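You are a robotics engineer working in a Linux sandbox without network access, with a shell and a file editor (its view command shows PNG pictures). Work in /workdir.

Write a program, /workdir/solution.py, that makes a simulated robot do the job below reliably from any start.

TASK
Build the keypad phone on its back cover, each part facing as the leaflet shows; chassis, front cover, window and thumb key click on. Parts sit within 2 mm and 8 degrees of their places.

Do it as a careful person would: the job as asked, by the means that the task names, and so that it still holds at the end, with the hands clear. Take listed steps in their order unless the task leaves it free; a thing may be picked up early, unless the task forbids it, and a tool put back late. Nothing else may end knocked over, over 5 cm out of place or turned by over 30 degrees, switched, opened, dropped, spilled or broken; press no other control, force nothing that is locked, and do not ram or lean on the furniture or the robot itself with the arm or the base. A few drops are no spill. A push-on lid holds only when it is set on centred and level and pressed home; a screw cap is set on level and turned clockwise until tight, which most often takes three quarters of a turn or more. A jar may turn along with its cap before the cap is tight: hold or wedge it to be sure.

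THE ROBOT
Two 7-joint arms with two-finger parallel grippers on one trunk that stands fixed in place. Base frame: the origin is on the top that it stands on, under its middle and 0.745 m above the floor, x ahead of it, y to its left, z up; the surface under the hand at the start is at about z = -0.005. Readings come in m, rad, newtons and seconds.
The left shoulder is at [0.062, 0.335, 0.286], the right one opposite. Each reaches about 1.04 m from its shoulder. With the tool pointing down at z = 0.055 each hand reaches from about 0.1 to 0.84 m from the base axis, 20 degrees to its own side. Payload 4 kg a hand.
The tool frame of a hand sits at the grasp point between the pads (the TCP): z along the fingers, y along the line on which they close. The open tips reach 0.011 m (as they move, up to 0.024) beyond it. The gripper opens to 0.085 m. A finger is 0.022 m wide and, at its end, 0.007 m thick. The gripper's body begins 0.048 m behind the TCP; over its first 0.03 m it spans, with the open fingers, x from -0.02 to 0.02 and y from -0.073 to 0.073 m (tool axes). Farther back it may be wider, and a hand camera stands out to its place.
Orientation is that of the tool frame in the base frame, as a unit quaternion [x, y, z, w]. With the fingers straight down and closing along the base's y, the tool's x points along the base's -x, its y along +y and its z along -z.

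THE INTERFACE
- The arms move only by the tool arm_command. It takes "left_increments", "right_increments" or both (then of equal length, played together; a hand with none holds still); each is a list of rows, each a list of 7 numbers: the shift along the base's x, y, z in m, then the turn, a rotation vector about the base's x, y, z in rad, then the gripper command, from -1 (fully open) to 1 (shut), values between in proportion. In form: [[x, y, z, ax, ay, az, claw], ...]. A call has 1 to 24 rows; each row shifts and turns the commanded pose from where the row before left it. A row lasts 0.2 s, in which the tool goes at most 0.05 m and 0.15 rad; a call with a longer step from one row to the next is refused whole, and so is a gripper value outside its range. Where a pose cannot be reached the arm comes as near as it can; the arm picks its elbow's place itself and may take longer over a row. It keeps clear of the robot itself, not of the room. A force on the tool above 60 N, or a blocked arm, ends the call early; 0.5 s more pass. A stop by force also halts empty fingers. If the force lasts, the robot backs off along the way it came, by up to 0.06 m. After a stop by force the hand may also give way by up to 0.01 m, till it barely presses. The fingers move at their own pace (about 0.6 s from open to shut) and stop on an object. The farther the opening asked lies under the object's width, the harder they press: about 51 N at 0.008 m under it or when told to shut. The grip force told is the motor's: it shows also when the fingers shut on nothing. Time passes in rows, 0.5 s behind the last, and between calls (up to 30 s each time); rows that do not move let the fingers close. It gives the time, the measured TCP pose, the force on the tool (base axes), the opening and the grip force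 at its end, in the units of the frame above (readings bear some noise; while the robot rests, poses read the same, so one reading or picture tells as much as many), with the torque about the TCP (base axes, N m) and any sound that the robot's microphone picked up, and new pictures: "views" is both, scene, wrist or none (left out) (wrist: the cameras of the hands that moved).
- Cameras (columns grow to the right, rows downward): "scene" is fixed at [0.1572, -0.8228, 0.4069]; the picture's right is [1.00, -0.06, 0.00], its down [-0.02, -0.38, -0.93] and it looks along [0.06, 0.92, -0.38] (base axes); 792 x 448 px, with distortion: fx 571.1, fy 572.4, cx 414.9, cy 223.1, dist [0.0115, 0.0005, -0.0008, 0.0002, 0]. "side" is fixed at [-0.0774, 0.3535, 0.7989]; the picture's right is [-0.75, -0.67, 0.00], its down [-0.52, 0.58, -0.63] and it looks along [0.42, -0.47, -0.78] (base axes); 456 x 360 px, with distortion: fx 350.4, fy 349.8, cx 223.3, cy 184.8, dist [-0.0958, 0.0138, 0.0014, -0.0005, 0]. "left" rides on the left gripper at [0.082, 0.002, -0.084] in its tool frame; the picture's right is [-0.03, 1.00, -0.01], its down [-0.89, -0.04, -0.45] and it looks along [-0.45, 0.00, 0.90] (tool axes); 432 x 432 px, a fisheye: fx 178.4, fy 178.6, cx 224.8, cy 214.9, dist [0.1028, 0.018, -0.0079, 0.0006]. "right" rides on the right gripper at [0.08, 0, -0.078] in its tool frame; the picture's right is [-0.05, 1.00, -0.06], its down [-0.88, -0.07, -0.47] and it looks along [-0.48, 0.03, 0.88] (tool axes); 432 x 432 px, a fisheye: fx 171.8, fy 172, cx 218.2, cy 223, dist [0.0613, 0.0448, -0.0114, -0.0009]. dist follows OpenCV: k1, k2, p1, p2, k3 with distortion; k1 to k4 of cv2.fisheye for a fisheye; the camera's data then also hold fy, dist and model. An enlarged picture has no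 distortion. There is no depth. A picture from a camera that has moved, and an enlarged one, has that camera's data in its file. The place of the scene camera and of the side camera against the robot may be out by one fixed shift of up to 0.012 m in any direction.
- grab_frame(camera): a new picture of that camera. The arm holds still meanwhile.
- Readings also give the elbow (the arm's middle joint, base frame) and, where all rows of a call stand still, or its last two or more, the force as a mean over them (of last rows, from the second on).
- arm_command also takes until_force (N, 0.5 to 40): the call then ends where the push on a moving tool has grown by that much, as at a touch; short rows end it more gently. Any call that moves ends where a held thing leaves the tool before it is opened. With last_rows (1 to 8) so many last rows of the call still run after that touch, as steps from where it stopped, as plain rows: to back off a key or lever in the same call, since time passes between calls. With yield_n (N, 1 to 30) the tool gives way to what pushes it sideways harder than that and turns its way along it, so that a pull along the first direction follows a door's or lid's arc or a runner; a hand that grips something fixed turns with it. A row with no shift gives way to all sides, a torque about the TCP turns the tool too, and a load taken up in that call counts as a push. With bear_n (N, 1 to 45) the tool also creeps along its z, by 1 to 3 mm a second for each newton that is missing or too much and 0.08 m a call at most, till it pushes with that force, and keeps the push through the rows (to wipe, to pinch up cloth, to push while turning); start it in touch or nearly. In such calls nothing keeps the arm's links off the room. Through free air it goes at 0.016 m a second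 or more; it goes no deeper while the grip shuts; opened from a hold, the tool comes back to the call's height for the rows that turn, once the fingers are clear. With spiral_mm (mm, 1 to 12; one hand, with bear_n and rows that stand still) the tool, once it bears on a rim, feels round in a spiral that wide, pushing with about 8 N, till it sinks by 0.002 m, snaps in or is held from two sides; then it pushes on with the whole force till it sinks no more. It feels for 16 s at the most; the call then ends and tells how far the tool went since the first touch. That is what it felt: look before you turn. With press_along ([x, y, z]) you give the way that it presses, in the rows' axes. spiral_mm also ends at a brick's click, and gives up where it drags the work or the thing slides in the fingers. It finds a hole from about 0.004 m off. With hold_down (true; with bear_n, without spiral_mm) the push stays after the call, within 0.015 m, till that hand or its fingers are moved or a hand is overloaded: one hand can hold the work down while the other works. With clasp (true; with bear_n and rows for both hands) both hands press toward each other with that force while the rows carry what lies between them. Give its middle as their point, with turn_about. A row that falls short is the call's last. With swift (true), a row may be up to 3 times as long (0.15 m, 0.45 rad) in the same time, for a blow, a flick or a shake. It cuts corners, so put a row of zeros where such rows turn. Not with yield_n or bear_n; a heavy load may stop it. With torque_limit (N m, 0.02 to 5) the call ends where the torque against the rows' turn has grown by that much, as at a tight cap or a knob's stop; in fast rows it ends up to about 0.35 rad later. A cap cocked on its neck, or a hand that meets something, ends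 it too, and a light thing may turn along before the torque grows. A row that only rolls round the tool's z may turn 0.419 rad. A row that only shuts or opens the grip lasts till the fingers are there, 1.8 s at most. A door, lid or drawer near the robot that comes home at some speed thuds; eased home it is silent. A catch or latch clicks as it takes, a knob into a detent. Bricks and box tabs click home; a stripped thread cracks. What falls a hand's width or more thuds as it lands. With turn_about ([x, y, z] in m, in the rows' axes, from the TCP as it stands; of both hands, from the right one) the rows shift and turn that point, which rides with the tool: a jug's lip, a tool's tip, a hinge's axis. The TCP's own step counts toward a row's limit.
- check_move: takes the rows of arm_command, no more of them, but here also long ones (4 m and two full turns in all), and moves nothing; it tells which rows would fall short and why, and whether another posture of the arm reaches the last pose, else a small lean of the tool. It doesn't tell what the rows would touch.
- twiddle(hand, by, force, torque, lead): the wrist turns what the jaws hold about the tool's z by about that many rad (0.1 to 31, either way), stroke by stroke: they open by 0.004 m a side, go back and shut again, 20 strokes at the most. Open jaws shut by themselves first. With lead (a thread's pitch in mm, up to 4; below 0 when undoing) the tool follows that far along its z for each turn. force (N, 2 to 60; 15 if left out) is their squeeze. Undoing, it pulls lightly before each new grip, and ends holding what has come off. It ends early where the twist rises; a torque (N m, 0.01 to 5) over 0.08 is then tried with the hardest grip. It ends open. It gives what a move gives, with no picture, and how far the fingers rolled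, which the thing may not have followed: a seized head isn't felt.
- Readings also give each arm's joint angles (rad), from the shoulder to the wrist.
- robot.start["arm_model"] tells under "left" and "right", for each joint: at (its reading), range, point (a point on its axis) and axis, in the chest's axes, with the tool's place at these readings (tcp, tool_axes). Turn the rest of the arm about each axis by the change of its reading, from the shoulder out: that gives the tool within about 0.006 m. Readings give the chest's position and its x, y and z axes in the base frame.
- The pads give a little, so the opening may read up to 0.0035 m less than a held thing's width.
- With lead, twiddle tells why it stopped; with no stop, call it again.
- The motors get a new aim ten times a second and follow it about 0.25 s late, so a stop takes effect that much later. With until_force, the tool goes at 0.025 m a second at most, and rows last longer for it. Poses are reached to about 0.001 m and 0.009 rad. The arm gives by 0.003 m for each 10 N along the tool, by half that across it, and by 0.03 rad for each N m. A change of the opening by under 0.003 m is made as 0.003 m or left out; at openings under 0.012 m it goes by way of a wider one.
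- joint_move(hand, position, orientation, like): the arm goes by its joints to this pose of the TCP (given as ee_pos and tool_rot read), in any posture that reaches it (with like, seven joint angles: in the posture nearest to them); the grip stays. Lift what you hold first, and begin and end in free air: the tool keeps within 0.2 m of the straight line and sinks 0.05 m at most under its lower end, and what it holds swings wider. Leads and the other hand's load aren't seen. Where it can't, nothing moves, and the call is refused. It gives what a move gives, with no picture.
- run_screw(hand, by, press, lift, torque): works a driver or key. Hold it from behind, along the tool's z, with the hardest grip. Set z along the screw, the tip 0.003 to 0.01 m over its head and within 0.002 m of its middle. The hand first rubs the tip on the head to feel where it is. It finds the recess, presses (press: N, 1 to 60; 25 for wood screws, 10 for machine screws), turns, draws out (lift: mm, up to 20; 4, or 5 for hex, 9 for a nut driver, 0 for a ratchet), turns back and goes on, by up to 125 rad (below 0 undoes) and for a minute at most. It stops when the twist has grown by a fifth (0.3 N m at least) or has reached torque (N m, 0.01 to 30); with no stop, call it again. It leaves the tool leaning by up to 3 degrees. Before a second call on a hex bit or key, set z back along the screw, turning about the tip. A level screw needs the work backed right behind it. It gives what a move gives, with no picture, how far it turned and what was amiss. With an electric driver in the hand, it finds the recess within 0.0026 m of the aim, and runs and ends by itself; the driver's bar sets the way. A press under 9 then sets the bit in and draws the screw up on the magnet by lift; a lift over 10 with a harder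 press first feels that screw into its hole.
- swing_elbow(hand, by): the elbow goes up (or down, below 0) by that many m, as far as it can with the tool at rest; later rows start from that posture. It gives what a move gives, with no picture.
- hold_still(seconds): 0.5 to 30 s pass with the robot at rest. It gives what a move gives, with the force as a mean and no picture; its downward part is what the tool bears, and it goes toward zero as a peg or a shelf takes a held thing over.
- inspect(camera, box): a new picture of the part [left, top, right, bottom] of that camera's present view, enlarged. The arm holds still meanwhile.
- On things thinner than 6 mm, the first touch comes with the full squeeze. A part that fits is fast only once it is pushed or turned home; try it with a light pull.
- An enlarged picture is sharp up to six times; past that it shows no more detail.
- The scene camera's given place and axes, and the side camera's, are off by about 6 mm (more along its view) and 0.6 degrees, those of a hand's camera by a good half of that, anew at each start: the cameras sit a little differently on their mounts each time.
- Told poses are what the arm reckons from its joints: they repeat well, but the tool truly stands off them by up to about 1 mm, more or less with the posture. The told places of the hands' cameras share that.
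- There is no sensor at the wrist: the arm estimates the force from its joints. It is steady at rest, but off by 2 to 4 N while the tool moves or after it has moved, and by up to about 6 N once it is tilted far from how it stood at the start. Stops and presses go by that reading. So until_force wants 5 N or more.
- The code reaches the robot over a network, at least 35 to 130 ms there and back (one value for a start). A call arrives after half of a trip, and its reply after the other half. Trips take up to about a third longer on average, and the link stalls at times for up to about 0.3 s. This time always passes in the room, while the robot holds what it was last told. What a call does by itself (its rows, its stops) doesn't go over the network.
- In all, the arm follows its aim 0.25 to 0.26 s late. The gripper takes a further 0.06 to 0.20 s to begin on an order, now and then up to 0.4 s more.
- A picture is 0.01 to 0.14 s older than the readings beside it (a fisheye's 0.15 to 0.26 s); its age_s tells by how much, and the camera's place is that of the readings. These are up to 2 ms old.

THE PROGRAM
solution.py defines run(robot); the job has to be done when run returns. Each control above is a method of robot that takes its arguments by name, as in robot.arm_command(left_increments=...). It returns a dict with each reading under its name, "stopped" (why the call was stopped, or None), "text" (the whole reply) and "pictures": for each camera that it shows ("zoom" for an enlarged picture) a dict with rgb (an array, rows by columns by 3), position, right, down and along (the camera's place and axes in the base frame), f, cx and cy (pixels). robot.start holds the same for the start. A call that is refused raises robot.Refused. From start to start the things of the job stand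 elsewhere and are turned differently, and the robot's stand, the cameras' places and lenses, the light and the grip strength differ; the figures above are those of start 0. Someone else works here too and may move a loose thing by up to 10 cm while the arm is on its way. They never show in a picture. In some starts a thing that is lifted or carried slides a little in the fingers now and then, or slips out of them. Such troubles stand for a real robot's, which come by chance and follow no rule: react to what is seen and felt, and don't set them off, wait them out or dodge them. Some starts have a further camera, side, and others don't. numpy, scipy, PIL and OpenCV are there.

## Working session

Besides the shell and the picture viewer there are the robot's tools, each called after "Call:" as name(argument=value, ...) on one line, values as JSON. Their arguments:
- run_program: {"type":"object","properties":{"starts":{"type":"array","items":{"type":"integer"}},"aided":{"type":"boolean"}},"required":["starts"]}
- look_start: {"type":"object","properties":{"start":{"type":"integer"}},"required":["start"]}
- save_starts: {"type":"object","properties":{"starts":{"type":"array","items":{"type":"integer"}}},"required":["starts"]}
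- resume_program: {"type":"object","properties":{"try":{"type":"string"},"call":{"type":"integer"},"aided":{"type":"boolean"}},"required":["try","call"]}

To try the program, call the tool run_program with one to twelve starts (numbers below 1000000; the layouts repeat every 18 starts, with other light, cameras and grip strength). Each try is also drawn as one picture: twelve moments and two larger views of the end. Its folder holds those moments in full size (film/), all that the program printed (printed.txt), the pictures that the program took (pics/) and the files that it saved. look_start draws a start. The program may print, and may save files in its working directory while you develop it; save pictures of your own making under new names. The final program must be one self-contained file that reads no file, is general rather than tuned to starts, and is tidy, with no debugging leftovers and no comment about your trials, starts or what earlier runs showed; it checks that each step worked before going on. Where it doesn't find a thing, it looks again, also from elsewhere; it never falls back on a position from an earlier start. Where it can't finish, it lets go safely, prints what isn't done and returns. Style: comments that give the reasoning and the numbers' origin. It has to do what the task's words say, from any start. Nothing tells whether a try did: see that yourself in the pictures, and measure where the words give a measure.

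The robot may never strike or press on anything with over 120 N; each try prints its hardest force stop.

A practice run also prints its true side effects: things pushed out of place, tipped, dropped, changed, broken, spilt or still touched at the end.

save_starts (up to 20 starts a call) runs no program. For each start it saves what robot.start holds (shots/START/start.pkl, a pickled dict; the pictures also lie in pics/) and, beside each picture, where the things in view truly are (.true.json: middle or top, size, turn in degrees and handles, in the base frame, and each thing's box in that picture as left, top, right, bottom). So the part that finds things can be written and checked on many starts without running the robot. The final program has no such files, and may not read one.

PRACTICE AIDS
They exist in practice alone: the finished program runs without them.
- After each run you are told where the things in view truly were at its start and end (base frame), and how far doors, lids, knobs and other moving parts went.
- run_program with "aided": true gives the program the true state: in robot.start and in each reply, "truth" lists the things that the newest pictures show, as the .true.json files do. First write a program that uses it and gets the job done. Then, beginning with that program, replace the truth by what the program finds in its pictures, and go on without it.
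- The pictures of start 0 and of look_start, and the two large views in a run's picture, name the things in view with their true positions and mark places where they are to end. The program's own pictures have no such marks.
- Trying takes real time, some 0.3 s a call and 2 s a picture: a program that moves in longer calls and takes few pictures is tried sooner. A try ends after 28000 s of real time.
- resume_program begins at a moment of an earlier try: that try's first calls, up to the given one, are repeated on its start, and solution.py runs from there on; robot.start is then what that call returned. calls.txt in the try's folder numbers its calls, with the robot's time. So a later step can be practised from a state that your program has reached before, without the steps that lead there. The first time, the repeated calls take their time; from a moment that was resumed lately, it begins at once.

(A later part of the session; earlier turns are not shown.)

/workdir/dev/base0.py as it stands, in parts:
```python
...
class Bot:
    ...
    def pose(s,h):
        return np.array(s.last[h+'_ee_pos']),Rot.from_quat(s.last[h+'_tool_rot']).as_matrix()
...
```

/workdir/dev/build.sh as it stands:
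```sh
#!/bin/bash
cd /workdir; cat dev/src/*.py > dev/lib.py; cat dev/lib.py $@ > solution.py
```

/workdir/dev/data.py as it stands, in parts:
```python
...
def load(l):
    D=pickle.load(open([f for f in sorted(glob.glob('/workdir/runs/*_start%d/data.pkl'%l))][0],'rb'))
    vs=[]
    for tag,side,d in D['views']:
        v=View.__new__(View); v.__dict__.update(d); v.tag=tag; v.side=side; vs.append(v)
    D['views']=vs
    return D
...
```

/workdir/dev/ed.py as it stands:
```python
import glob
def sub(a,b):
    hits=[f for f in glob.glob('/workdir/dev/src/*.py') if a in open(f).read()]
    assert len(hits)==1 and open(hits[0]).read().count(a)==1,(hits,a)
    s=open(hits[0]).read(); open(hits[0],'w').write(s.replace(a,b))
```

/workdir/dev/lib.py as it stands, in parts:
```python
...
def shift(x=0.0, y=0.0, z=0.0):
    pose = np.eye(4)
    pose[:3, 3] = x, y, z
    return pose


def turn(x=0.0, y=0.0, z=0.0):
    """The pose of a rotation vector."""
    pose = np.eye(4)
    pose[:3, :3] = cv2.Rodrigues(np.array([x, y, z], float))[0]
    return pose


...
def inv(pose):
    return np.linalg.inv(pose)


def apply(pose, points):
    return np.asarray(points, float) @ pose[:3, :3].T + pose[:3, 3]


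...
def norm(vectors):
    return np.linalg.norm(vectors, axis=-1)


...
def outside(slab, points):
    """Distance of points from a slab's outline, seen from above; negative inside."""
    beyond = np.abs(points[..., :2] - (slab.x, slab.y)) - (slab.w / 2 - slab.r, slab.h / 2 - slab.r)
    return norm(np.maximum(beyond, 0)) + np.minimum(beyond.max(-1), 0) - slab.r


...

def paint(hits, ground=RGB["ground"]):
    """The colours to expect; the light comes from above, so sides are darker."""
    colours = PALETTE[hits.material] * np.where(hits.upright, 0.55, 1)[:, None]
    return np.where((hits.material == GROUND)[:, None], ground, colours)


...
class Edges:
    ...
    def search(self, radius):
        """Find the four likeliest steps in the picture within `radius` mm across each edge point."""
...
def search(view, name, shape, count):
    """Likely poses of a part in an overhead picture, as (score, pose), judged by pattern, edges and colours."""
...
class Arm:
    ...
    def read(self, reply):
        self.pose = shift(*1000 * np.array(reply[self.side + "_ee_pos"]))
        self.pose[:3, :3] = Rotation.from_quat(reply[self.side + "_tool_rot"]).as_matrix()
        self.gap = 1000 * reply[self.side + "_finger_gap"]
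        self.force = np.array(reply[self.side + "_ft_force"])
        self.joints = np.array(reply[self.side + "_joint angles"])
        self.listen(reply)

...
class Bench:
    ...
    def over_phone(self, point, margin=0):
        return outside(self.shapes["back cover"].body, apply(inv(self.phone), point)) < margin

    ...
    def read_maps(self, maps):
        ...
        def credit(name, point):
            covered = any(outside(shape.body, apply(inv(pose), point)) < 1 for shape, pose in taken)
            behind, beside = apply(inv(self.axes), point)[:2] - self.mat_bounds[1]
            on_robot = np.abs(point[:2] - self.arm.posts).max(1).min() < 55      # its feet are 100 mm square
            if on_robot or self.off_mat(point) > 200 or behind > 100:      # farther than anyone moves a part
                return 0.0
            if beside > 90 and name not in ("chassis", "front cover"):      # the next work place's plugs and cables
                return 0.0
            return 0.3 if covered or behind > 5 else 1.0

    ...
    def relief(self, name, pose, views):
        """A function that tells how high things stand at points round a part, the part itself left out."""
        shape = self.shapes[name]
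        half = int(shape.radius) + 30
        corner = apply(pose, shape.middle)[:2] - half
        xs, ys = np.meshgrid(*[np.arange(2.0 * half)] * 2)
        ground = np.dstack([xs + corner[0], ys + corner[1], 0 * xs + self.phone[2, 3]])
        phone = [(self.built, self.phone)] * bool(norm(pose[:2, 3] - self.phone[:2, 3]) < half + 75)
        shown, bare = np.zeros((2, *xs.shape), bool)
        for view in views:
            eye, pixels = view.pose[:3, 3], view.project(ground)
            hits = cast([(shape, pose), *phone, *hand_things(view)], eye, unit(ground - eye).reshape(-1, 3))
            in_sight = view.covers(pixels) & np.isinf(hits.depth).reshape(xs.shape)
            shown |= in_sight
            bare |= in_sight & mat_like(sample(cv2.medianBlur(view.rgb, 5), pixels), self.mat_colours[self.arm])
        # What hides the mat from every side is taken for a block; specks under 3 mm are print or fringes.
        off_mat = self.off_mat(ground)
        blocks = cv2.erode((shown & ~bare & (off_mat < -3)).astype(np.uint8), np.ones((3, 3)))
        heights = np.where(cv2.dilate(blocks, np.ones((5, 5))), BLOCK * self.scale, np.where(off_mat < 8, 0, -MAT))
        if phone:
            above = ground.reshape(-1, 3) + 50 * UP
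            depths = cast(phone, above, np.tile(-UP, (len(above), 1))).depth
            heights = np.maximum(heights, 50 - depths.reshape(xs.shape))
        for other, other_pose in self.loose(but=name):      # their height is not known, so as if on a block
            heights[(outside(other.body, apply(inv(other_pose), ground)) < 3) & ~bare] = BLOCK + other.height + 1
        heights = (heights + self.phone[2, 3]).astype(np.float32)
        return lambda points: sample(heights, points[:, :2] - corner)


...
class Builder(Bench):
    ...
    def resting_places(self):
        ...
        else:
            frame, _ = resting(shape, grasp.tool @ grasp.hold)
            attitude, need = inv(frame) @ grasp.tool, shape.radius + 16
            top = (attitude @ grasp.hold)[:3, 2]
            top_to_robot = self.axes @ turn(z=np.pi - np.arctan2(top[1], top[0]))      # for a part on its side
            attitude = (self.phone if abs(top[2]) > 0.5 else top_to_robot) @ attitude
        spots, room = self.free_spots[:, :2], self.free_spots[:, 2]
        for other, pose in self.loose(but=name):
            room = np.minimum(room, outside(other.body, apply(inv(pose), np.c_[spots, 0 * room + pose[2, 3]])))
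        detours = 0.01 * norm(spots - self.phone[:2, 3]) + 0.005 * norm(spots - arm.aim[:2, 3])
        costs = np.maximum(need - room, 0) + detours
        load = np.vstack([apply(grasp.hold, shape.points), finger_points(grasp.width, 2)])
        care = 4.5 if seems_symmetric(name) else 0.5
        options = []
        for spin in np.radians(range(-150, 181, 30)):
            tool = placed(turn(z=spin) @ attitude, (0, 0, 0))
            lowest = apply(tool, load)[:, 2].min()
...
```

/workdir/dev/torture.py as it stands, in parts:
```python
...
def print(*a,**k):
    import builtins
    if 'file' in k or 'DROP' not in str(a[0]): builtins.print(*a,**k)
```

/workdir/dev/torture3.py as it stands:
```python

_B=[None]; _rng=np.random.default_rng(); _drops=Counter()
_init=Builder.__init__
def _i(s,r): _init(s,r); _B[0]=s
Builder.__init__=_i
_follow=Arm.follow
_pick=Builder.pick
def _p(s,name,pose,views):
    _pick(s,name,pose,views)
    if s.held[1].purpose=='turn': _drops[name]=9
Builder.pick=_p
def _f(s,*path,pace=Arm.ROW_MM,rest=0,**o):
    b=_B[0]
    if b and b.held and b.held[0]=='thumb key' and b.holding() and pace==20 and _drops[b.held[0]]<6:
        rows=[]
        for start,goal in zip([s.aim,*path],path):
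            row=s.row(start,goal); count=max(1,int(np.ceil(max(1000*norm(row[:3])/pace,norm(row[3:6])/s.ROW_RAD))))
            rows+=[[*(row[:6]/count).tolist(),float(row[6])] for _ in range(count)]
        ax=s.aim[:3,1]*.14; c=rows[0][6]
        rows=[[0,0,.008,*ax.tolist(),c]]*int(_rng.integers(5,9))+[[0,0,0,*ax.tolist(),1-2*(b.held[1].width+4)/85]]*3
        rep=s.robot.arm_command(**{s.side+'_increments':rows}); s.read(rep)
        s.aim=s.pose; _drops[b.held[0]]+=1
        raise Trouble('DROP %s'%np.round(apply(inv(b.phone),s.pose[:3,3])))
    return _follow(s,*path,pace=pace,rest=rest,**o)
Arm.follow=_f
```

```bash
cd /workdir; cat > dev/_e.py <<'EOF'
from ed import sub
sub('''def paint(hits, ground''','''def clearance(shape, pose, points):
    """Distance of points from a lying part, seen from above; negative inside. For one on its side it is rough."""
    to_circle = norm((points - apply(pose, shape.middle))[..., :2]) - shape.radius
    return np.maximum(outside(shape.body, apply(inv(pose), points)), to_circle)


def paint(hits, ground''')
sub('''any(outside(shape.body, apply(inv(pose), point)) < 1 for shape, pose in taken)''','''any(clearance(shape, pose, point) < 1 for shape, pose in taken)''')
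sub('''outside(other.body, apply(inv(pose), np.c_[spots, 0 * room + pose[2, 3]])))''','''clearance(other, pose, np.c_[spots, 0 * room + pose[2, 3]]))''')
sub('''(outside(other.body, apply(inv(other_pose), ground)) < 3)''','''(clearance(other, other_pose, ground) < 3)''')
sub('''outside(self.shapes["back cover"].body, apply(inv(self.phone), point)) < margin''','''clearance(self.shapes["back cover"], self.phone, point) < margin''')
EOF
dev/py dev/_e.py; cat dev/src/*.py > dev/lib.py; dev/py dev/_v3.py new 9; dev/build.sh dev/debug.py dev/torture3.py; wc -l solution.py; python3 -c "import ast;ast.parse(open('solution.py').read())"
```

```text
new 9 48s
   | earpiece | [ 409. -210.] | 0.43 [ 408. -211.] 89 | 0.14 [ 417. -191.] 0 | 0.13 [390.   5.] 0
   | buzzer | [ 374. -234.] | 0.48 [ 374. -232.] 0 | 0.41 [ 405. -298.] 0 | 0.26 [ 426. -306.] 0
   | thumb key | [ 406. -301.] | 0.56 [ 404. -298.] 0 | 0.51 [403.  84.] 0 | 0.50 [ 426. -305.] 0
2018 solution.py
```

Call:
run_program(starts=[1064,45,104,115])

```text
start 1064: the program ran to its end; ended at 1273 s after 969 calls; force stops 0; side effects: none; picture: runs/059_start1064/film.png
truly, at the start (base frame, m): phone battery middle [0.322, 0.18, 0.003], turned -111.0 degrees; loudspeaker middle [0.379, 0.153, 0.003], turned -97.0 degrees; camera module middle [0.388, 0.23, 0.01], turned -96.0 degrees; buzzer motor middle [0.355, -0.092, 0.009], turned -96.0 degrees; earpiece middle [0.35, -0.145, 0.009], turned -96.0 degrees; main board middle [0.249, -0.093, 0.009], turned -98.0 degrees; screen module middle [0.203, -0.157, 0.008], turned -118.0 degrees; keypad middle [0.289, -0.18, 0.011], turned -93.0 degrees; chassis middle [0.254, 0.319, 0.004], turned 127.0 degrees; front cover middle [0.294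, 0.095, 0.005], turned -108.0 degrees; screen window middle [0.211, -0.227, 0.007], turned -101.0 degrees; thumb key middle [0.256, -0.215, 0.002], turned -24.0 degrees; keypad phone leaflet middle [0.521, -0.13, 0.125], turned -95.0 degrees; back cover middle [0.281, 0.013, 0.003], turned -96.0 degrees
truly, at the end (base frame, m): phone battery middle [0.257, 0.015, 0.005], turned -96.0 degrees; loudspeaker middle [0.3, 0.011, 0.005], turned 17.0 degrees; camera module middle [0.323, 0.008, 0.005], turned -96.0 degrees; main board middle [0.272, 0.013, 0.014], turned -96.0 degrees; screen module middle [0.295, 0.011, 0.016], turned -96.0 degrees; keypad middle [0.249, 0.016, 0.018], turned -96.0 degrees; chassis middle [0.281, 0.013, 0.011], turned -96.0 degrees; front cover middle [0.281, 0.013, 0.016], turned -96.0 degrees; screen window middle [0.295, 0.011, 0.022], turned -96.0 degrees; thumb key middle [0.26, 0.015, 0.023], turned 97.0 degrees
camera: stopped in row 14 (left hand): the held thing left the tool; the commanded pose is now the measured one
camera: the fingers closed to 13.7 mm instead of 11.6
thumb key: DROP [231.   2. 115.]
thumb key: the fingers closed to 0.0 mm instead of 3.8
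The phone is built.

start 45: the program ran to its end; ended at 1148 s after 853 calls; force stops 0; side effects: none; picture: runs/059_start45/film.png
truly, at the start (base frame, m): phone battery middle [0.417, 0.017, 0.013], turned -78.0 degrees; loudspeaker middle [0.362, 0.13, 0.005], turned -66.0 degrees; camera module middle [0.4, 0.143, 0.013], turned -87.0 degrees; buzzer motor middle [0.374, -0.234, 0.005], turned -84.0 degrees; earpiece middle [0.409, -0.208, 0.006], turned -52.0 degrees; main board middle [0.303, -0.214, 0.012], turned -86.0 degrees; screen module middle [0.28, -0.292, 0.011], turned -92.0 degrees; keypad middle [0.359, -0.284, 0.014], turned -87.0 degrees; chassis middle [0.301, 0.06, 0.009], turned -94.0 degrees; front cover middle [0.284, 0.248, 0.003], turned -80.0 degrees; screen window middle [0.273, -0.365, 0.01], turned -90.0 degrees; thumb key middle [0.406, -0.301, 0.004], turned 107.0 degrees; keypad phone leaflet middle [0.57, -0.104, 0.121], turned -85.0 degrees; back cover middle [0.325, -0.1, 0.006], turned -87.0 degrees; green round plug middle [0.311, 0.342, 0.003], turned -177.0 degrees
truly, at the end (base frame, m): phone battery middle [0.3, -0.102, 0.008], turned -86.0 degrees; loudspeaker middle [0.346, -0.099, 0.007], turned -62.0 degrees; camera module middle [0.369, -0.098, 0.008], turned -86.0 degrees; buzzer motor middle [0.372, -0.085, 0.017], turned -167.0 degrees; earpiece middle [0.373, -0.107, 0.017], turned -86.0 degrees; main board middle [0.316, -0.101, 0.017], turned -87.0 degrees; screen module middle [0.34, -0.1, 0.019], turned -87.0 degrees; keypad middle [0.291, -0.102, 0.022], turned -87.0 degrees; chassis middle [0.325, -0.1, 0.014], turned -86.0 degrees; front cover middle [0.325,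 -0.1, 0.02], turned -87.0 degrees; screen window middle [0.34, -0.1, 0.025], turned -86.0 degrees; thumb key middle [0.303, -0.102, 0.026], turned 93.0 degrees
keypad: stopped in row 8 (left hand): the held thing left the tool; the commanded pose is now the measured one
thumb key: DROP [205.  70.  97.]
The phone is built.

start 104: the program ran to its end; ended at 1239 s after 975 calls; force stops 0; side effects: none; picture: runs/059_start104/film.png
truly, at the start (base frame, m): phone battery middle [0.364, 0.088, 0.014], turned -95.0 degrees; loudspeaker middle [0.366, 0.174, 0.007], turned -82.0 degrees; camera module middle [0.366, 0.206, 0.014], turned -89.0 degrees; buzzer motor middle [0.372, -0.126, 0.014], turned -89.0 degrees; earpiece middle [0.373, -0.181, 0.014], turned -89.0 degrees; main board middle [0.256, -0.14, 0.013], turned -79.0 degrees; screen module middle [0.24, -0.22, 0.013], turned -101.0 degrees; keypad middle [0.308, -0.192, 0.014], turned -94.0 degrees; chassis middle [0.237, 0.228, 0.011], turned 83.0 degrees; front cover middle [0.281, 0.112, 0.009], turned 178.0 degrees; screen window middle [0.248, -0.281, 0.012], turned -91.0 degrees; thumb key middle [0.3, -0.271, 0.006], turned -87.0 degrees; keypad phone leaflet middle [0.533, 0.047, 0.13], turned -87.0 degrees; back cover middle [0.283, -0.028, 0.008], turned -89.0 degrees
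truly, at the end (base frame, m): phone battery middle [0.258, -0.028, 0.009], turned -89.0 degrees; loudspeaker middle [0.303, -0.028, 0.009], turned -36.0 degrees; camera module middle [0.327, -0.027, 0.009], turned -89.0 degrees; buzzer motor middle [0.329, -0.014, 0.019], turned 177.0 degrees; earpiece middle [0.329, -0.035, 0.019], turned -89.0 degrees; main board middle [0.274, -0.028, 0.018], turned -89.0 degrees; screen module middle [0.297, -0.028, 0.021], turned -89.0 degrees; keypad middle [0.25, -0.028, 0.023], turned -89.0 degrees; chassis middle [0.283, -0.028, 0.015], turned -89.0 degrees; front cover middle [0.283, -0.028, 0.021], turned -89.0 degrees; screen window middle [0.298, -0.028, 0.027], turned -89.0 degrees; thumb key middle [0.261, -0.028, 0.028], turned -120.0 degrees
thumb key: DROP [243.  12.  92.]
while setting it aside: DROP [242.  11.  92.]
thumb key: DROP [239.   1. 113.]
thumb key: it has been moved
thumb key: it is not to be seen
thumb key: it has been moved
The phone is built.

start 115: the program ran to its end; ended at 1379 s after 1044 calls; force stops 0; side effects: none; picture: runs/059_start115/film.png
truly, at the start (base frame, m): phone battery middle [0.374, 0.14, 0.01], turned -84.0 degrees; loudspeaker middle [0.336, 0.187, 0.003], turned -86.0 degrees; camera module middle [0.367, 0.201, 0.01], turned -93.0 degrees; buzzer motor middle [0.394, -0.052, 0.009], turned -84.0 degrees; earpiece middle [0.4, -0.103, 0.009], turned -84.0 degrees; main board middle [0.305, -0.063, 0.009], turned -77.0 degrees; screen module middle [0.269, -0.146, 0.008], turned -84.0 degrees; keypad middle [0.34, -0.181, 0.004], turned -89.0 degrees; chassis middle [0.276, 0.105, 0.006], turned -75.0 degrees; front cover middle [0.266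, 0.256, 0.005], turned 152.0 degrees; screen window middle [0.283, -0.206, 0.007], turned -81.0 degrees; thumb key middle [0.364, -0.105, 0.002], turned -151.0 degrees; keypad phone leaflet middle [0.542, 0.069, 0.125], turned -85.0 degrees; green round plug middle [0.267, 0.475, 0.001], turned -174.0 degrees; blue small plug middle [0.195, 0.45, 0.0], turned 167.0 degrees; back cover middle [0.302, 0.033, 0.003], turned -84.0 degrees
truly, at the end (base frame, m): phone battery middle [0.279, 0.031, 0.005], turned -85.0 degrees; loudspeaker middle [0.321, 0.035, 0.005], turned -81.0 degrees; camera module middle [0.343, 0.036, 0.005], turned -85.0 degrees; buzzer motor middle [0.345, 0.049, 0.014], turned -160.0 degrees; earpiece middle [0.346, 0.028, 0.014], turned -85.0 degrees; main board middle [0.294, 0.033, 0.013], turned -85.0 degrees; screen module middle [0.316, 0.034, 0.016], turned -85.0 degrees; keypad middle [0.271, 0.031, 0.018], turned -85.0 degrees; chassis middle [0.302, 0.033, 0.011], turned -85.0 degrees; front cover middle [0.302, 0.033, 0.016], turned -85.0 degrees; screen window middle [0.316, 0.034, 0.021], turned -85.0 degrees; thumb key middle [0.282, 0.032, 0.022], turned -103.0 degrees
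thumb key: DROP [138.  61. 128.]
The phone is built.
```

```bash
cd /workdir; cp dev/final_056.py solution.py; for d in runs/058_*; do echo "## $d"; awk '/== thumb key/{p=1} p' $d/log.txt | grep -v '^mat\|lower\|there\|held\|  phone\|look phone' | cut -c1-150 | head -60; done
```

```text
## runs/058_*awk: fatal: cannot open file `runs/058_*/log.txt' for reading: No such file or directory
```

```bash
cd /workdir; rm -rf dev/src_059; cp -r dev/src dev/src_059; for d in runs/059_*; do echo "## $d"; awk '/== thumb key/{p=1} p' $d/log.txt | grep -v '^mat\|lower\|held\|  phone\|look phone\|^ARM\|^==\|spot\|  grip' | sed 's/thumb key //; s/  */ /g' | cut -c1-95 | head -48; done
```

```text
## runs/059_start104
 look [ 297.16 -269.9 8.37] 0.59 [ 299.6 -271.4 3.9 -0. -0. 0. ] #80
 telltale 0.13 0.03
 elbow [ 1.42 1.14 0.54 0.69 -0.49 1.4 -1.1 ] [ 1.39 1.13 0.41 0.69 -0.38 1.38 -1.14] [ 0.2 0.1
 grasp 0.0 seat room 4 hold [ 0. 0. 24.4] yaw,lean [0. 0.01]
 servo 2 [-0.65 0. -0. ] [ 0. 0. -0.] [-0.49 -0.25 0.29] [ 1.1 1.06 -0.22 0.97 0.21 1.13 1.83]
 there 0.60 [ 0.1 0.7 0. -0. -0. -0. ] #82
TROUBLE DROP [243. 12. 92.] @576
 !! None stopped in row 24 (left hand): the force on the tool changed by as much as was asked; 
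 no way left [ 302.77 -269.95 380. ] [ 0.4 36.62] left hand would fall short: row 2 (row 2: joi
 no way left [ 302.77 -269.95 380. ] [0.4 0. ] left hand would fall short: row 2 (row 2: joint 
 no way left [ 301.94 -188.97 380. ] [ 0.4 36.62] left hand would fall short: row 2 (row 2: joi
 look [ 285.36 -270.12 8.37] 0.65 [ 290.5 -269.9 4. -0. -0. -0. ] #83
 telltale 0.14 0.06
 elbow [ 1.08 0.86 1.55 2.36 -1.04 1.07 -1.46] [ 0.41 0.35 0.38 2.34 -0.27 0.49 -2.41] [-0.2 -0
 grasp 1.1 seat room 4 hold [-7.08 0. 24.56] yaw,lean [-15. 10.]
 servo 2 [-0.63 -0. 0. ] [0. 0. 0.] [-0.49 0.58 -0.29] [-0.62 0.9 -1.19 2.35 1.03 0.86 1.53]
 there 0.69 [ 0.6 0.3 0. -0. -0. -0. ] #85
 elbow [-0.64 0.88 -1.23 2.34 0.98 0.88 1.57] [ 0.02 0.46 -0.19 2.37 0.02 0.47 2.66] [-0. -0.5 
 !! thud None [ 288. -268.2 116.9] [1.3 5.2 3. ]
TROUBLE DROP [239. 1. 113.] @614
 look [ 266.18 -262.18 8.37] 0.35 [ 242. -282.9 10.7 32.8 77.6 39.3] #86
 look [ 243.88 -282.9 10.93] 0.13 [ 224.4 -276.2 6.9 -20.7 -18.1 -0.2] #87
 elbow [ 1.52 1.13 0.58 0.7 -0.53 1.4 -1.16] [ 1.51 1.13 0.55 0.7 -0.5 1.4 -1.17] [ 0.1 0. 0. 0
 look [367.36 145.34 8.37] 0.20 [360.7 145. 8.6 80. 61.6 79.2] #88
 no way left [ 154.02 -241.94 92.87] [0.87 0. ] left hand would fall short: row 3, 4 (row 3: th
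 no way left [ 154.02 -241.94 92.87] [0.87 0. ] left hand would fall short: row 13, 14 (row 13:
 look [ 114.77 -185.92 8.37] 0.64 [ 110.2 -187.1 1.1 -0. 0. 0. ] #89
 telltale 0.41 0.74
 elbow [ 2.02 0.71 0.76 1.79 -0.62 0.89 -1. ] [ 1.71 0.62 0.25 1.78 -0.21 0.77 -1.36] [-0. 0.3 
 no way left [ 104.19 -187.29 25.82] [ 0. 30.] left hand would fall short: row 5, 6, 7, 8, 9 (r
 grasp -9.9 turn room 4 hold [ 5.47 0. 21.45] yaw,lean [ 0. 30.]
 there 0.22 [ 0.2 0.8 0. 0. -0. -0. ] #91
TROUBLE it has been moved @677
 elbow [ 0.71 1.01 -0.62 1.08 0.55 1.2 1.83] [ 0.93 0.93 -0.08 1.09 0.07 1.12 2.11] [-0.1 -0.7 
 look [ 372.04 -235.28 8.37] 0.18 [ 373.2 -237.2 5.8 -20.9 -14. -0.4] #92
 elbow [ 1.33 1.11 0.57 0.77 -0.52 1.36 -0.95] [ 1.18 1.08 0.1 0.75 -0.09 1.31 -1.12] [ 0.2 0.1
 elbow [-0.01 0.18 -0.71 1.65 0.01 1.47 2.44] [-0.01 0.18 -0.71 1.65 0.01 1.47 2.44] [-0. -0. 0
 elbow [ 0.69 0.67 -0.69 0.97 0.26 1.67 1.89] [ 0.9 0.6 -0.2 0.98 -0.02 1.65 2.07] [ 0. -0.1 -0
 look [365.08 203.2 8.37] 0.24 [364.2 205.8 8.3 90. 91.2 54.1] #93
 look [ 370.83 -125.28 8.37] 0.14 [ 366.5 -129.4 11.1 65.9 71.5 73.6] #94
 look [ 372.64 -180.57 8.37] 0.17 [ 368.4 -181. 8.4 68.3 70.7 70.7] #95
 look [282.47 -35.45 24.12] 0.23 [247.1 -20.1 28.3 -0.4 0.5 0. ] #96
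 look [247.14 -20.05 30.2 ] 0.26 [241.8 -25.6 42.2 -25.4 31.1 -0.7] #97
 look [242.76 -24.82 43.66] 0.23 [243.8 -28.8 45.8 57.5 58.7 76.1] #98
 look [367.05 145.59 8.37] 0.15 [367.5 146.2 7. -0. -0. 0. ] #99
 look [282.08 -15.67 24.12] 0.29 [246.3 -22.5 37. 0. -0. 0. ] #100
 look [246.27 -22.49 38.92] 0.24 [240.3 -27.1 47.6 0.8 30.2 -0.1] #101
 look [241.29 -27.1 49.29] 0.24 [228.3 -29.2 49.6 60.3 61.6 74.9] #102
## runs/059_start1064
 look [380.35 172.25 4.06] 0.17 [381. 166.1 3.6 6.2 123.7 124.9] #97
 elbow [ 1.18 0.54 0.72 2.15 -0.59 0.64 0.06] [ 0.91 0.48 0.34 2.15 -0.28 0.56 -0.26] [ 0.2 0.1
 look [ 255.05 -214.43 4.06] 0.65 [ 255.6 -215.2 0.1 0. -0. 0. ] #98
 telltale 0.20 0.18
 grasp 0.0 seat room 4 hold [ 0. -0. 24.39] yaw,lean [0. 0.]
 there 0.75 [ 0. -0.5 -0. 0. 0. 0. ] #100
 !! thud stopped in row 9 (left hand): the arm was blocked; the commanded pose is now the measu
TROUBLE DROP [231. 2. 115.] @777
 elbow [ 0.79 1.55 -0.58 0.26 -0.38 2.04 2.05] [ 0.79 1.55 -0.54 0.27 -0.42 2.04 2.06] [ 0.5 -0
 look [ 236.69 -217.36 4.06] 0.34 [ 211.8 -224.3 6.6 46.4 70. 45.9] #101
 look [ 213.6 -224.43 6.9 ] 0.28 [ 189.3 -219.7 6. 66.9 60.1 67.3] #102
 look [ 191.12 -219.9 6.2 ] 0.41 [ 188.3 -220.6 9. -41.4 67.9 -63. ] #103
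 elbow [ 1.46 1.16 0.81 0.85 -0.74 1.36 -2.34] [ 1.33 1.09 0.38 0.84 -0.35 1.26 -2.5 ] [ 0.3 0.
 telltale 0.07 0.02
 grasp 10.8 aside room 4 hold [-3.79 1.88 20.15] yaw,lean [84.24 23.9 ]
 there 0.35 [ 0.2 -0.2 -0.2 0.1 0.4 -0.1] #105
TROUBLE the fingers closed to 0.0 mm instead of 3.8 @814
 elbow [ 0.76 0.94 -0.89 1.52 0.8 1.06 1.4 ] [ 1.08 0.76 -0.25 1.54 0.23 0.87 1.83] [-0.3 -0.5 
 look [ 190.84 -220.17 4.06] 0.12 [ 186.6 -227.9 13. -41.2 67.7 -63.1] #106
 look [381.39 172.1 4.06] 0.20 [380.8 166.1 4. -7.8 114.8 118.4] #107
 elbow [ 1.14 0.53 0.66 2.15 -0.56 0.64 0.03] [ 1.04 0.5 0.52 2.14 -0.45 0.6 -0.09] [ 0.2 -0. -
 look [ 341.87 -195.99 4.06] 0.21 [ 342.5 -199. 2.5 -21.9 26.3 -0.3] #108
 look [386.06 228.82 4.06] 0.17 [389. 227.2 6.1 -29. 0.3 -0. ] #109
 elbow [ 0.88 0.46 0.51 2.23 -0.43 0.55 0.06] [ 0.7 0.43 0.27 2.22 -0.24 0.51 -0.15] [-0.2 -0.1
 look [ 327.97 -246.92 4.06] 0.47 [ 328.2 -248.9 5.5 32.8 108.1 108.1] #110
 telltale 0.34 0.09
 grasp -0.6 turn room 4 hold [-5.88 0. 18.41] yaw,lean [57.06 0. ]
 there 0.44 [ 0.5 0. 0.1 -0. -0.1 -0. ] #112
 aside [305.24 88.24 20.17] -65.98051037932944 [ 1.3 1.32 0.77 1.26 -0.32 1.72 -2.51]
 no way left [307.04 82.64 380. ] [-66.07 57.47] left hand would fall short: row 2 (row 2: join
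 look [299.26 100.44 4.06] 0.62 [300.6 94.7 -0.2 0. 0. 0. ] #113
 telltale 0.18 0.04
 grasp 0.0 seat room 4 hold [-0. 0. 24.39] yaw,lean [0. 0.]
 there 0.71 [ 0.1 0. -0. -0. 0. 0. ] #115
 !! snap None [260.3 15. 45.1] [-1.6 -1.1 5.4]
 off 0.70 [ 0. 0.1 -1.1 -0.2 -0.4 -0. ] [ 0.14 -1.05]
## runs/059_start115
 look [ 362.52 -106.78 3.74] 0.56 [ 364.1 -105.3 -0.8 0. 0. 0. ] #81
 telltale 0.20 0.17
 grasp 0.0 seat room 4 hold [-0. 0. 24.38] yaw,lean [0. 0.]
 there 0.69 [ 0.1 0.2 0. -0. -0. -0. ] #83
 !! thud stopped in row 9 (right hand): the arm was blocked (forearm on something outside); the
TROUBLE DROP [138. 61. 128.] @576
 look [359.17 -98.34 3.74] 0.74 [ 337.4 -105.4 0.9 0. -0. -0. ] #84
 look [ 337.37 -105.43 2.7 ] 0.74 [ 337.2 -105.4 1.1 -0. -0. -0. ] #85
 telltale 0.46 0.88
 grasp -9.9 turn room 4 hold [ 5.57 0. 21.63] yaw,lean [-15. 30.01]
 there 0.52 [ 0.9 -0.1 -0. -0. 0. 0. ] #87
 elbow [1.71 0.73 0.79 2.39 0.23 0.07 1.56] [1.15 0.61 0.02 2.36 1.44 0.51 0.34] [ 1.6 -0.1 3. 
 aside [243.83 141.01 19.58] -53.94137183107103 [ 0.02 1.43 -1.05 1.88 0.24 0.29 1.53]
 elbow [-0.01 1.36 -1.1 1.9 0.21 0.33 1.49] [ 0.48 0.96 -0.23 1.92 -1.3 0.85 2.77] [ 0.3 0.1 -0
 look [230.24 160.69 3.74] 0.74 [222.7 170.3 0.6 0. -0. -0. ] #88
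 look [222.74 170.34 2.42] 0.72 [222.9 170.3 0.5 -0. -0. -0. ] #89
 telltale 0.44 0.87
 grasp -9.9 turn room 4 hold [ 5.57 0. 21.63] yaw,lean [-0. 30.01]
 there 0.54 [ 0.9 -0.3 -0. 0. 0. 0. ] #91
 aside [243.99 140.78 19.58] -53.94137183107103 [ 0.13 1.27 -0.8 1.88 -0.71 0.36 2.4 ]
 elbow [ 0.12 1.16 -0.8 1.91 -0.73 0.42 2.34] [ 0.47 0.96 -0.25 1.92 -1.3 0.84 2.77] [ 0.1 -0.1
 look [229.76 160.32 3.74] 0.79 [214.1 176.8 0.8 0. -0. -0. ] #92
 look [214.12 176.75 2.63] 0.76 [213.9 177. 0.9 0. -0. -0. ] #93
 telltale 0.45 0.89
 grasp -9.9 turn room 4 hold [ 5.57 0. 21.63] yaw,lean [-0. 30.01]
 there 0.53 [ 1. -0.1 -0. 0. 0. 0. ] #95
 aside [243.82 141.01 19.58] -53.94137183107103 [ 0.13 1.28 -0.82 1.88 -0.66 0.35 2.35]
 elbow [ 0.11 1.17 -0.82 1.9 -0.67 0.41 2.29] [ 0.52 0.95 -0.17 1.92 -1.33 0.9 2.78] [-0.1 0.2 
 look [230.29 160.63 3.74] 0.74 [225.9 169.6 0.5 -0. -0. -0. ] #96
 telltale 0.46 0.85
 grasp -9.9 turn room 4 hold [ 5.57 -0. 21.63] yaw,lean [-0. 30.01]
 there 0.53 [ 1.2 -0.3 -0. 0. 0. 0. ] #98
 aside [243.92 140.89 19.58] -53.94137183107103 [ 0.14 1.26 -0.79 1.89 -0.75 0.37 2.43]
 elbow [ 0.13 1.15 -0.78 1.91 -0.78 0.44 2.39] [ 0.48 0.96 -0.22 1.92 -1.31 0.86 2.78] [ 0.3 -0
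 look [229.64 158.91 3.74] 0.72 [224. 165.3 0.3 0. -0. -0. ] #99
 telltale 0.42 0.86
 grasp -9.9 turn room 4 hold [ 5.57 0. 21.63] yaw,lean [-0. 30.01]
 there 0.48 [ 1.7 -0.3 -0. 0. 0. 0. ] #101
 aside [243.92 140.89 19.58] -53.94137183107103 [ 0.13 1.27 -0.8 1.88 -0.72 0.36 2.41]
 elbow [ 0.13 1.16 -0.79 1.91 -0.77 0.43 2.38] [ 0.47 0.97 -0.25 1.92 -1.3 0.84 2.78] [-0.3 -0.
 look [229.75 159.85 3.74] 0.74 [221. 165.3 0.6 -0. -0. -0. ] #102
 telltale 0.47 0.89
 grasp -9.9 turn room 4 hold [ 5.57 0. 21.63] yaw,lean [-0. 30.01]
 there 0.52 [ 1.2 -0.4 -0. -0. 0. 0. ] #104
 aside [243.95 140.84 19.58] -53.94137183107103 [ 0.13 1.27 -0.81 1.88 -0.68 0.35 2.36]
 elbow [ 0.12 1.17 -0.82 1.91 -0.7 0.41 2.31] [ 0.56 0.95 -0.11 1.92 -1.36 0.94 2.8 ] [-1. -0.2
 look [230.25 159.65 3.74] 0.78 [225.9 172. 1. 0. -0. -0. ] #105
 look [225.93 171.98 2.81] 0.75 [226. 172.2 1. 0. -0. -0. ] #106
## runs/059_start45
 look [ 402.81 -300.41 5.91] 0.44 [ 405.8 -301.6 1.8 0. 0. -0. ] #87
 telltale 0.10 0.06
 grasp 0.1 seat room 4 hold [-0. -0. 24.4] yaw,lean [-15. 0.01]
 there 0.65 [ 0. 0.1 0. 0. 0. -0. ] #89
TROUBLE DROP [205. 70. 97.] @650
 no way right [ 406.9 -301.8 380. ] [-14.81 64.27] right hand would fall short: row 2 (row 2: j
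 look [ 387.49 -296.59 5.91] 0.20 [ 362.8 -279. 6.8 67.1 69. 71.4] #90
 elbow [ 1.33 1.05 0.58 0.95 -0.52 1.27 -0.91] [ 1.21 1.01 0.26 0.94 -0.23 1.22 -1.05] [ 0.2 0.
 look [ 364.78 -278.93 6.91] 0.13 [ 360.8 -290. 9.9 -0.3 42.8 0. ] #91
 elbow [ 0.18 0.34 -0.5 1.42 0.07 1.53 2.47] [ 0.18 0.34 -0.5 1.42 0.07 1.53 2.47] [ 0.1 0. -0.
 look [ 311.72 -258.41 5.91] 0.79 [ 311. -259.9 3.1 -0. -0. -0. ] #92
 telltale 0.38 0.81
 no way left [ 305.23 -258.36 27.56] [-15. 30.] left hand would fall short: row 4, 7, 8, 9 (row
 grasp -9.9 turn room 4 hold [ 5.43 0. 21.38] yaw,lean [-15. 30.]
 there 0.57 [ 0.9 0.5 -0. -0. 0. 0. ] #94
 aside [291.43 -43.58 21.98] -86.53164373461456 [ 1.4 1.45 0.7 0.75 -0.23 1.97 -2.54]
 elbow [ 1.4 1.39 0.7 0.74 -0.2 2.03 -2.52] [ 1.25 1.34 0.18 0.72 0.17 2.03 -2.76] [-0.1 0. -0.
 look [291.6 -19.26 5.91] 0.47 [290.3 -22.8 8.1 -69.8 69. 69.8] #95
 telltale 0.28 0.07
 no way left [290.28 -16.69 26.25] [-89.91 0.01] left hand would fall short: row 7, 8, 9, 10, 1
 no way left [290.28 -16.69 26.25] [-89.91 0.01] left hand would fall short: row 8, 9, 10, 11, 
 no way left [290.29 -17.98 27.28] [-89.91 10.01] left hand would fall short: row 7, 8, 9, 10, 
 no way left [290.29 -17.98 27.28] [-89.91 10.01] left hand would fall short: row 8, 9, 10, 11,
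 no way left [290.3 -23.4 27.27] [-89.91 9.99] left hand would fall short: row 7, 8, 9, 10, 11 
 no way left [290.3 -23.4 27.27] [-89.91 9.99] left hand would fall short: row 8, 9, 10, 11, 12
 no way left [290.29 -19.02 27.54] [-89.91 19.99] left hand would fall short: row 7, 8, 9, 10, 
 no way left [290.29 -19.02 27.54] [-89.91 19.99] left hand would fall short: row 8, 9, 10, 11,
 no way left [290.28 -14.7 27.05] [-89.91 29.99] left hand would fall short: row 7, 8, 9, 10, 1
 no way left [290.28 -14.7 27.05] [-89.91 29.99] left hand would fall short: row 8, 9, 10, 11, 
 grasp 6.0 aside room 4 hold [ 0. -1.98 17.99] yaw,lean [0.09 0.01]
 there 0.49 [-0. 0. -0.4 -0.1 -0. 0. ] #97
 aside [309.96 -39.39 26.39] 93.46835626538542 [ 1.51 0.85 0.84 1.87 2.29 -0.83 -1.85]
 elbow [ 1.54 0.79 0.89 1.86 2.35 -0.89 -1.9 ] [ 1.09 0.64 0.17 1.84 2.98 -0.67 -2.46] [0.2 0.2
 look [309.97 -40.63 5.91] 0.31 [ 312.4 -41.1 7.9 125.4 4.1 -125.2] #98
 no way left [431.12 -95.29 75.23] [-86.15 0. ] left hand would fall short: row 7, 8, 9, 10 (ro
 no way left [431.12 -95.29 75.23] [-86.15 0. ] left hand would fall short: row 8, 9, 10, 11, 1
 elbow [ 1.85 0.62 0.94 2.19 2.35 -0.71 -2. ] [ 1.58 0.51 0.53 2.18 2.67 -0.56 -2.35] [ 0.3 0. 
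 telltale 0.07 0.31
 grasp -0.8 turn room 4 hold [-5.98 0. 18.1 ] yaw,lean [3.28 0.1 ]
 there 0.39 [-0. -0. 0.3 -0.1 -0. -0. ] #100
 aside [290.76 -32.55 21.98] -86.53164373461456 [ 1.22 1.36 0.07 0.81 0.24 1.93 -2.82]
 look [291.8 -21.5 5.91] 0.61 [291.6 -25.4 1.8 -0. 0. 0. ] #101
 telltale 0.19 0.04
 grasp 0.0 seat room 4 hold [ 0. 0. 24.4] yaw,lean [0. 0.01]
 there 0.65 [ 0.3 -0. 0. -0. -0. -0. ] #103
 !! snap None [ 303.5 -102.8 48. ] [-0.7 1.1 8. ]
 elbow [ 1.21 0.67 0.5 1.73 2.73 -0.85 -0.58] [ 1.1 0.65 0.34 1.72 2.87 -0.82 -0.7 ] [ 0. -0.2 
 off 0.56 [-0. 0.1 -0.8 -0.2 -0.5 0. ] [ 0.11 -0.73]
```

```bash
cd /workdir; for d in runs/059_start115 runs/059_start104; do echo "## $d"; grep -c '== thumb key' $d/log.txt; awk '/== thumb key/{p=1} p' $d/log.txt | grep '^ grasp\|TROUBLE\|  lower \[\|  grip\|there' | sed 's/thumb key //; s/  */ /g' | cut -c1-110 | tail -22; done; grep -h "blocked\|stopped" runs/059_*/trace.txt | cut -c1-60,150-330 | head -12
```

```text
## runs/059_start115
15
 grip 11.2 of 11.7 [-0.4 0.5 -0.6 0. -0.1 -0. ] [-1.9 -6.2 10.3] @857
 lower [-0.12 0.32 1.82] behind 2.9 [-0.5 -0.6 8.3] gap 11.2 @864
 grasp -9.9 turn room 4 hold [ 5.57 0. 21.63] yaw,lean [-0. 30.01]
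 there 0.54 [ 0.7 -0.4 -0. 0. 0. 0. ] #118
 grip 11.5 of 11.7 [ 0.2 0.7 -0.9 -0. -0. -0.1] [ 2.2 -4.1 8.2] @887
 lower [-1.24 0.5 1.82] behind 2.5 [ 3.4 -0.3 5.2] gap 11.2 @894
 grasp -9.9 turn room 4 hold [ 5.57 0. 21.63] yaw,lean [-0. 30.01]
 there 0.49 [ 1.4 -0.4 -0. 0. 0. 0. ] #121
 grip 10.9 of 11.7 [-0.2 0.5 -0.6 0. 0.1 0.1] [ 0.2 -4. 11.7] @916
 lower [ 0.6 -0.61 1.62] behind 2.7 [-1.5 -3. 7.8] gap 10.9 @923
 grasp -9.9 turn room 4 hold [ 5.57 0. 21.63] yaw,lean [-0. 30.01]
 there 0.54 [ 0.9 -0.4 -0. -0. 0. 0. ] #125
 grip 11.2 of 11.7 [-0.1 0.9 -0.6 0.1 -0.1 -0. ] [ 2.5 -2.6 5.8] @948
 lower [ 0. -0.75 1.62] behind 2.5 [-1.1 0.4 7.1] gap 11.2 @955
 grasp -9.9 turn room 4 hold [ 5.57 0. 21.63] yaw,lean [-0. 30.01]
 there 0.53 [ 0.8 -0.4 -0. 0. 0. 0. ] #129
 grip 11.2 of 11.7 [ 0.1 0.8 -1.1 -0.1 -0.3 0.1] [ 0.6 -2.8 11. ] @983
 lower [-0.51 -0.46 1.72] behind 2.9 [ 1.8 -1.5 7.2] gap 11.2 @990
 grasp 0.0 seat room 4 hold [ 0. 0. 24.38] yaw,lean [0. 0.01]
 there 0.65 [-0.1 -0.2 -0. -0. -0. 0. ] #133
 grip 11.5 of 11.7 [-0.1 -0.4 0. 0.3 0.3 -0.2] [-1.3 -1.6 1.2] @1016
 lower [ 0.66 1.28 -0.68] behind 4.2 [-0.6 0.1 9.7] gap 11.5 @1029
## runs/059_start104
7
 there 0.60 [ 0.1 0.7 0. -0. -0. -0. ] #82
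 grip 12.4 of 12.3 [ 0.5 0.2 0.4 0.1 -0.1 -0.2] [0.7 0.3 0.5] @572
TROUBLE DROP [243. 12. 92.] @576
 grasp 1.1 seat room 4 hold [-7.08 0. 24.56] yaw,lean [-15. 10.]
 there 0.69 [ 0.6 0.3 0. -0. -0. -0. ] #85
 grip 12.4 of 12.3 [ 1. 1.1 -0. 0.1 -0.2 0.4] [-1. 1.6 0. ] @609
TROUBLE DROP [239. 1. 113.] @614
 grasp -9.9 turn room 4 hold [ 5.47 0. 21.45] yaw,lean [ 0. 30.]
 there 0.22 [ 0.2 0.8 0. 0. -0. -0. ] #91
TROUBLE it has been moved @677
TROUBLE it is not to be seen @800
 grasp -9.6 turn room 4 hold [ 5.47 0. 21.45] yaw,lean [-105. 30.01]
 there 0.22 [ 0.1 -0.7 -0. 0. 0. 0. ] #113
TROUBLE it has been moved @903
 grasp -9.6 turn room 4 hold [ 5.47 -0. 21.45] yaw,lean [-105. 30.01]
 there 0.23 [ 0.1 -0.5 -0. 0. 0. 0. ] #116
 grip 11.6 of 12.3 [ 0.8 -0.1 -1.1 -0.1 0.2 -0.1] [2.3 2.5 9.8] @921
 lower [ 0.38 -0.66 1.71] behind 3.0 [0.9 1.8 9.1] gap 11.6 @928
 grasp 0.0 seat room 4 hold [ 0. 0. 24.4] yaw,lean [-0. 0.01]
 there 0.69 [ 0. -0.1 0. -0. 0. -0. ] #119
 grip 12.0 of 12.3 [ 0.1 0.4 0.5 -0. 0.1 0.1] [-0.7 0.4 0.3] @947
 lower [ 0.66 0.19 -0.8 ] behind 4.3 [-0.9 0. 9.9] gap 12.0 @960
579 arm l 24 [  0.    0.  -71.6] [-0. -0. -0.] 9.3 {'until_f33  0.15 -0.21  1.82  2.11] left joints allow a turn about the tool's z of: [0.873, -5.236] stopped in row 24 (left hand): the force on the tool changed by as much as was asked; the
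97 arm l 17 [ -66.  -222.4    0. ] [0.3 0.  0.1] 8.6  -> [32 2.04] left joints allow a turn about the tool's z of: [1.745, -6.283] stopped in row 14 (left hand): the held thing left the tool; the commanded pose is now the measured one
576 arm r 10 [ 0.  0. 56.] [ 0.5 80.2 -0. ] 15.7  -> [377.9 71] right joints allow a turn about the tool's z of: [6.109, -1.222] the right forearm leant on something, up to 57 N heard: thud hardest press of base, trunk or arm so far: 56 N st
433 arm l 17 [-67.3 182.4   0. ] [-0.2 -0.2 -0.2] 37.6  -> [ 0.94  1.82] left joints allow a turn about the tool's z of: [1.745, -5.76] stopped in row 8 (left hand): the held thing left the tool; the commanded pose is now the measured one
```

```bash
cd /workdir; sed -n 1,22p dev/src/50_arm.py; grep -h "^576 " runs/059_start115/trace.txt | cut -c1-200; cat > dev/_v4.py <<'EOF'
from data import *
M=pickle.load(open('shots/115/start.pkl','rb'))['arm_model']
def fk(side,q):
    m=M[side]; J=m['joints'] if 'joints' in m else m; T=np.eye(4); P=[]
    for j,a in zip(J,q):
        p=1000*np.array(j['point']); P.append(apply(T,p)); T=T@shift(*p)@turn(*np.array(j['axis'])*(a-j['at']))@shift(*-p)
    P.append(apply(T,1000*np.array(m['tcp']))); return (np.array(P)+(0,0,286))[3:].round().tolist()
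import re
l=[l for l in open('runs/059_start115/trace.txt') if l.startswith('576 ')][0]
q=[float(x) for x in re.search(r'\| \[(.*?)\]',l).group(1).split()]
print('knock',fk('right',q))
for s,q in (('right',[0.13,1.27,-0.8,1.88,-0.71,0.36,2.4]),('left',[1.4,1.45,0.7,0.75,-0.23,1.97,-2.54]),('left',[1.3,1.32,0.77,1.26,-0.32,1.72,-2.51]),('left',[1.22,1.36,0.07,0.81,0.24,1.93,-2.82]),('right',[0.02,1.43,-1.05,1.88,0.24,0.29,1.53])): print(fk(s,q))
EOF
dev/py dev/_v4.py
```

```text
# ------------------------------------------------------------------ arms

class Trouble(Exception):
    """A step did not work as planned; the caller looks again and retries."""


WIDE = 80.0      # keeps the fingers out of the picture, and off their end stops, where the gap reads wrong
READY = np.array([300.0, 0.0, 370.0])      # over the middle of what both arms reach
WRIST = (0, 0, -312)      # where the last three axes of the arm's model meet, in the tool frame
# Balls (x, y, z, radius) in the tool frame round the camera, the two knuckles, the palm and the wrist.
HAND = np.array([(82, 0, -84, 35), (0, 50, -60, 25), (0, -50, -60, 25), (0, 0, -130, 55), (*WRIST, 80)], float)


def yaw(tool):
    """The turn of a tool about the vertical from DOWN, taken from its closing line, which a lean leaves alone."""
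    return np.arctan2(-tool[0, 1], tool[1, 1])


class Arm:
    """One arm with its gripper and hand camera."""

    ROW_MM, ROW_RAD = 40.0, 0.14      # a row may take 50 mm and 0.15 rad
576 arm r 10 [ 0.  0. 56.] [ 0.5 80.2 -0. ] 15.7  -> [377.9 -98.7 127.7] [-1.6 -0.5 -2.2] 15.7 0.5 t 744.0 | [ 0.26  1.1  -0.24  1.14 -0.21  1.83  2.71] right joints allow a turn about the tool's z ofTraceback (most recent call last):
  File "/workdir/dev/_v4.py", line 11, in <module>
    print('knock',fk('right',q))
                  ~~^^^^^^^^^^^
  File "/workdir/dev/_v4.py", line 6, in fk
    p=1000*np.array(j['point']); P.append(apply(T,p)); T=T@shift(*p)@turn(*np.array(j['axis'])*(a-j['at']))@shift(*-p)
                    ~^^^^^^^^^
TypeError: string indices must be integers, not 'str'
```

```bash
cd /workdir; python3 -c "
import pickle;M=pickle.load(open('shots/115/start.pkl','rb'))['arm_model'];print(str(M['left'])[:900])"; sed -i "s/for j,a in zip(J,q):/for j,a in zip([x for x in (J.values() if isinstance(J,dict) else J) if isinstance(x,dict) and 'point' in x],q):/" dev/_v4.py; dev/py dev/_v4.py
```

```text
{'at': [-0.83217, 0.60458, -1.38911, 1.72945, 0.61139, 1.33535, 2.46057], 'range': [[-3.05433, 3.05433], [-2.19911, 2.19911], [-3.05433, 3.05433], [0.03491, 2.53073], [-3.05433, 3.05433], [-2.04204, 2.04204], [-3.05433, 3.05433]], 'point': [[0.06, 0.33, -0.1283], [0.056, 0.3336, 0.0], [0.1318, 0.4263, 0.1731], [0.2097, 0.5101, 0.3498], [0.3648, 0.378, 0.3051], [0.4448, 0.3131, 0.2806], [0.4448, 0.3127, 0.1132]], 'axis': [[0.0, 0.0, -1.0], [-0.7394, 0.6733, 0.0], [0.3827, 0.4202, 0.8228], [0.4113, 0.7199, -0.559], [0.7564, -0.6118, -0.2313], [0.6288, 0.7776, -0.0007], [0.0011, -0.0018, -1.0]], 'slides': [False, False, False, False, False, False, False], 'tcp': [0.445, 0.3124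, -0.0289], 'tool_axes': [[-1.0, -0.0011, -0.0011], [-0.0011, 1.0, -0.0018], [0.0011, -0.0018, -1.0]]}
knock []
[]
[]
[]
[]
[]
```

```bash
cd /workdir; python3 - <<'EOF'
s=open('dev/_v4.py').read()
s=s.replace("[x for x in (J.values() if isinstance(J,dict) else J) if isinstance(x,dict) and 'point' in x]","[dict(point=a,axis=b,at=c) for a,b,c in zip(m['point'],m['axis'],m['at'])]")
open('dev/_v4.py','w').write(s)
EOF
dev/py dev/_v4.py
```

```text
knock [[423.0, -239.0, 478.0], [565.0, -149.0, 355.0], [638.0, -105.0, 292.0], [497.0, -102.0, 202.0], [377.0, -100.0, 126.0]]
[[458.0, -285.0, 415.0], [418.0, -142.0, 268.0], [399.0, -72.0, 192.0], [317.0, 43.0, 101.0], [248.0, 140.0, 24.0]]
[[138.0, -81.0, 333.0], [251.0, -229.0, 239.0], [311.0, -303.0, 194.0], [302.0, -163.0, 103.0], [295.0, -43.0, 26.0]]
[[176.0, -62.0, 386.0], [331.0, -121.0, 260.0], [412.0, -150.0, 197.0], [355.0, -21.0, 106.0], [307.0, 88.0, 29.0]]
[[206.0, -55.0, 374.0], [270.0, -215.0, 256.0], [305.0, -295.0, 196.0], [297.0, -154.0, 107.0], [291.0, -34.0, 30.0]]
[[476.0, -330.0, 351.0], [423.0, -156.0, 249.0], [396.0, -69.0, 195.0], [313.0, 44.0, 104.0], [242.0, 140.0, 27.0]]
```

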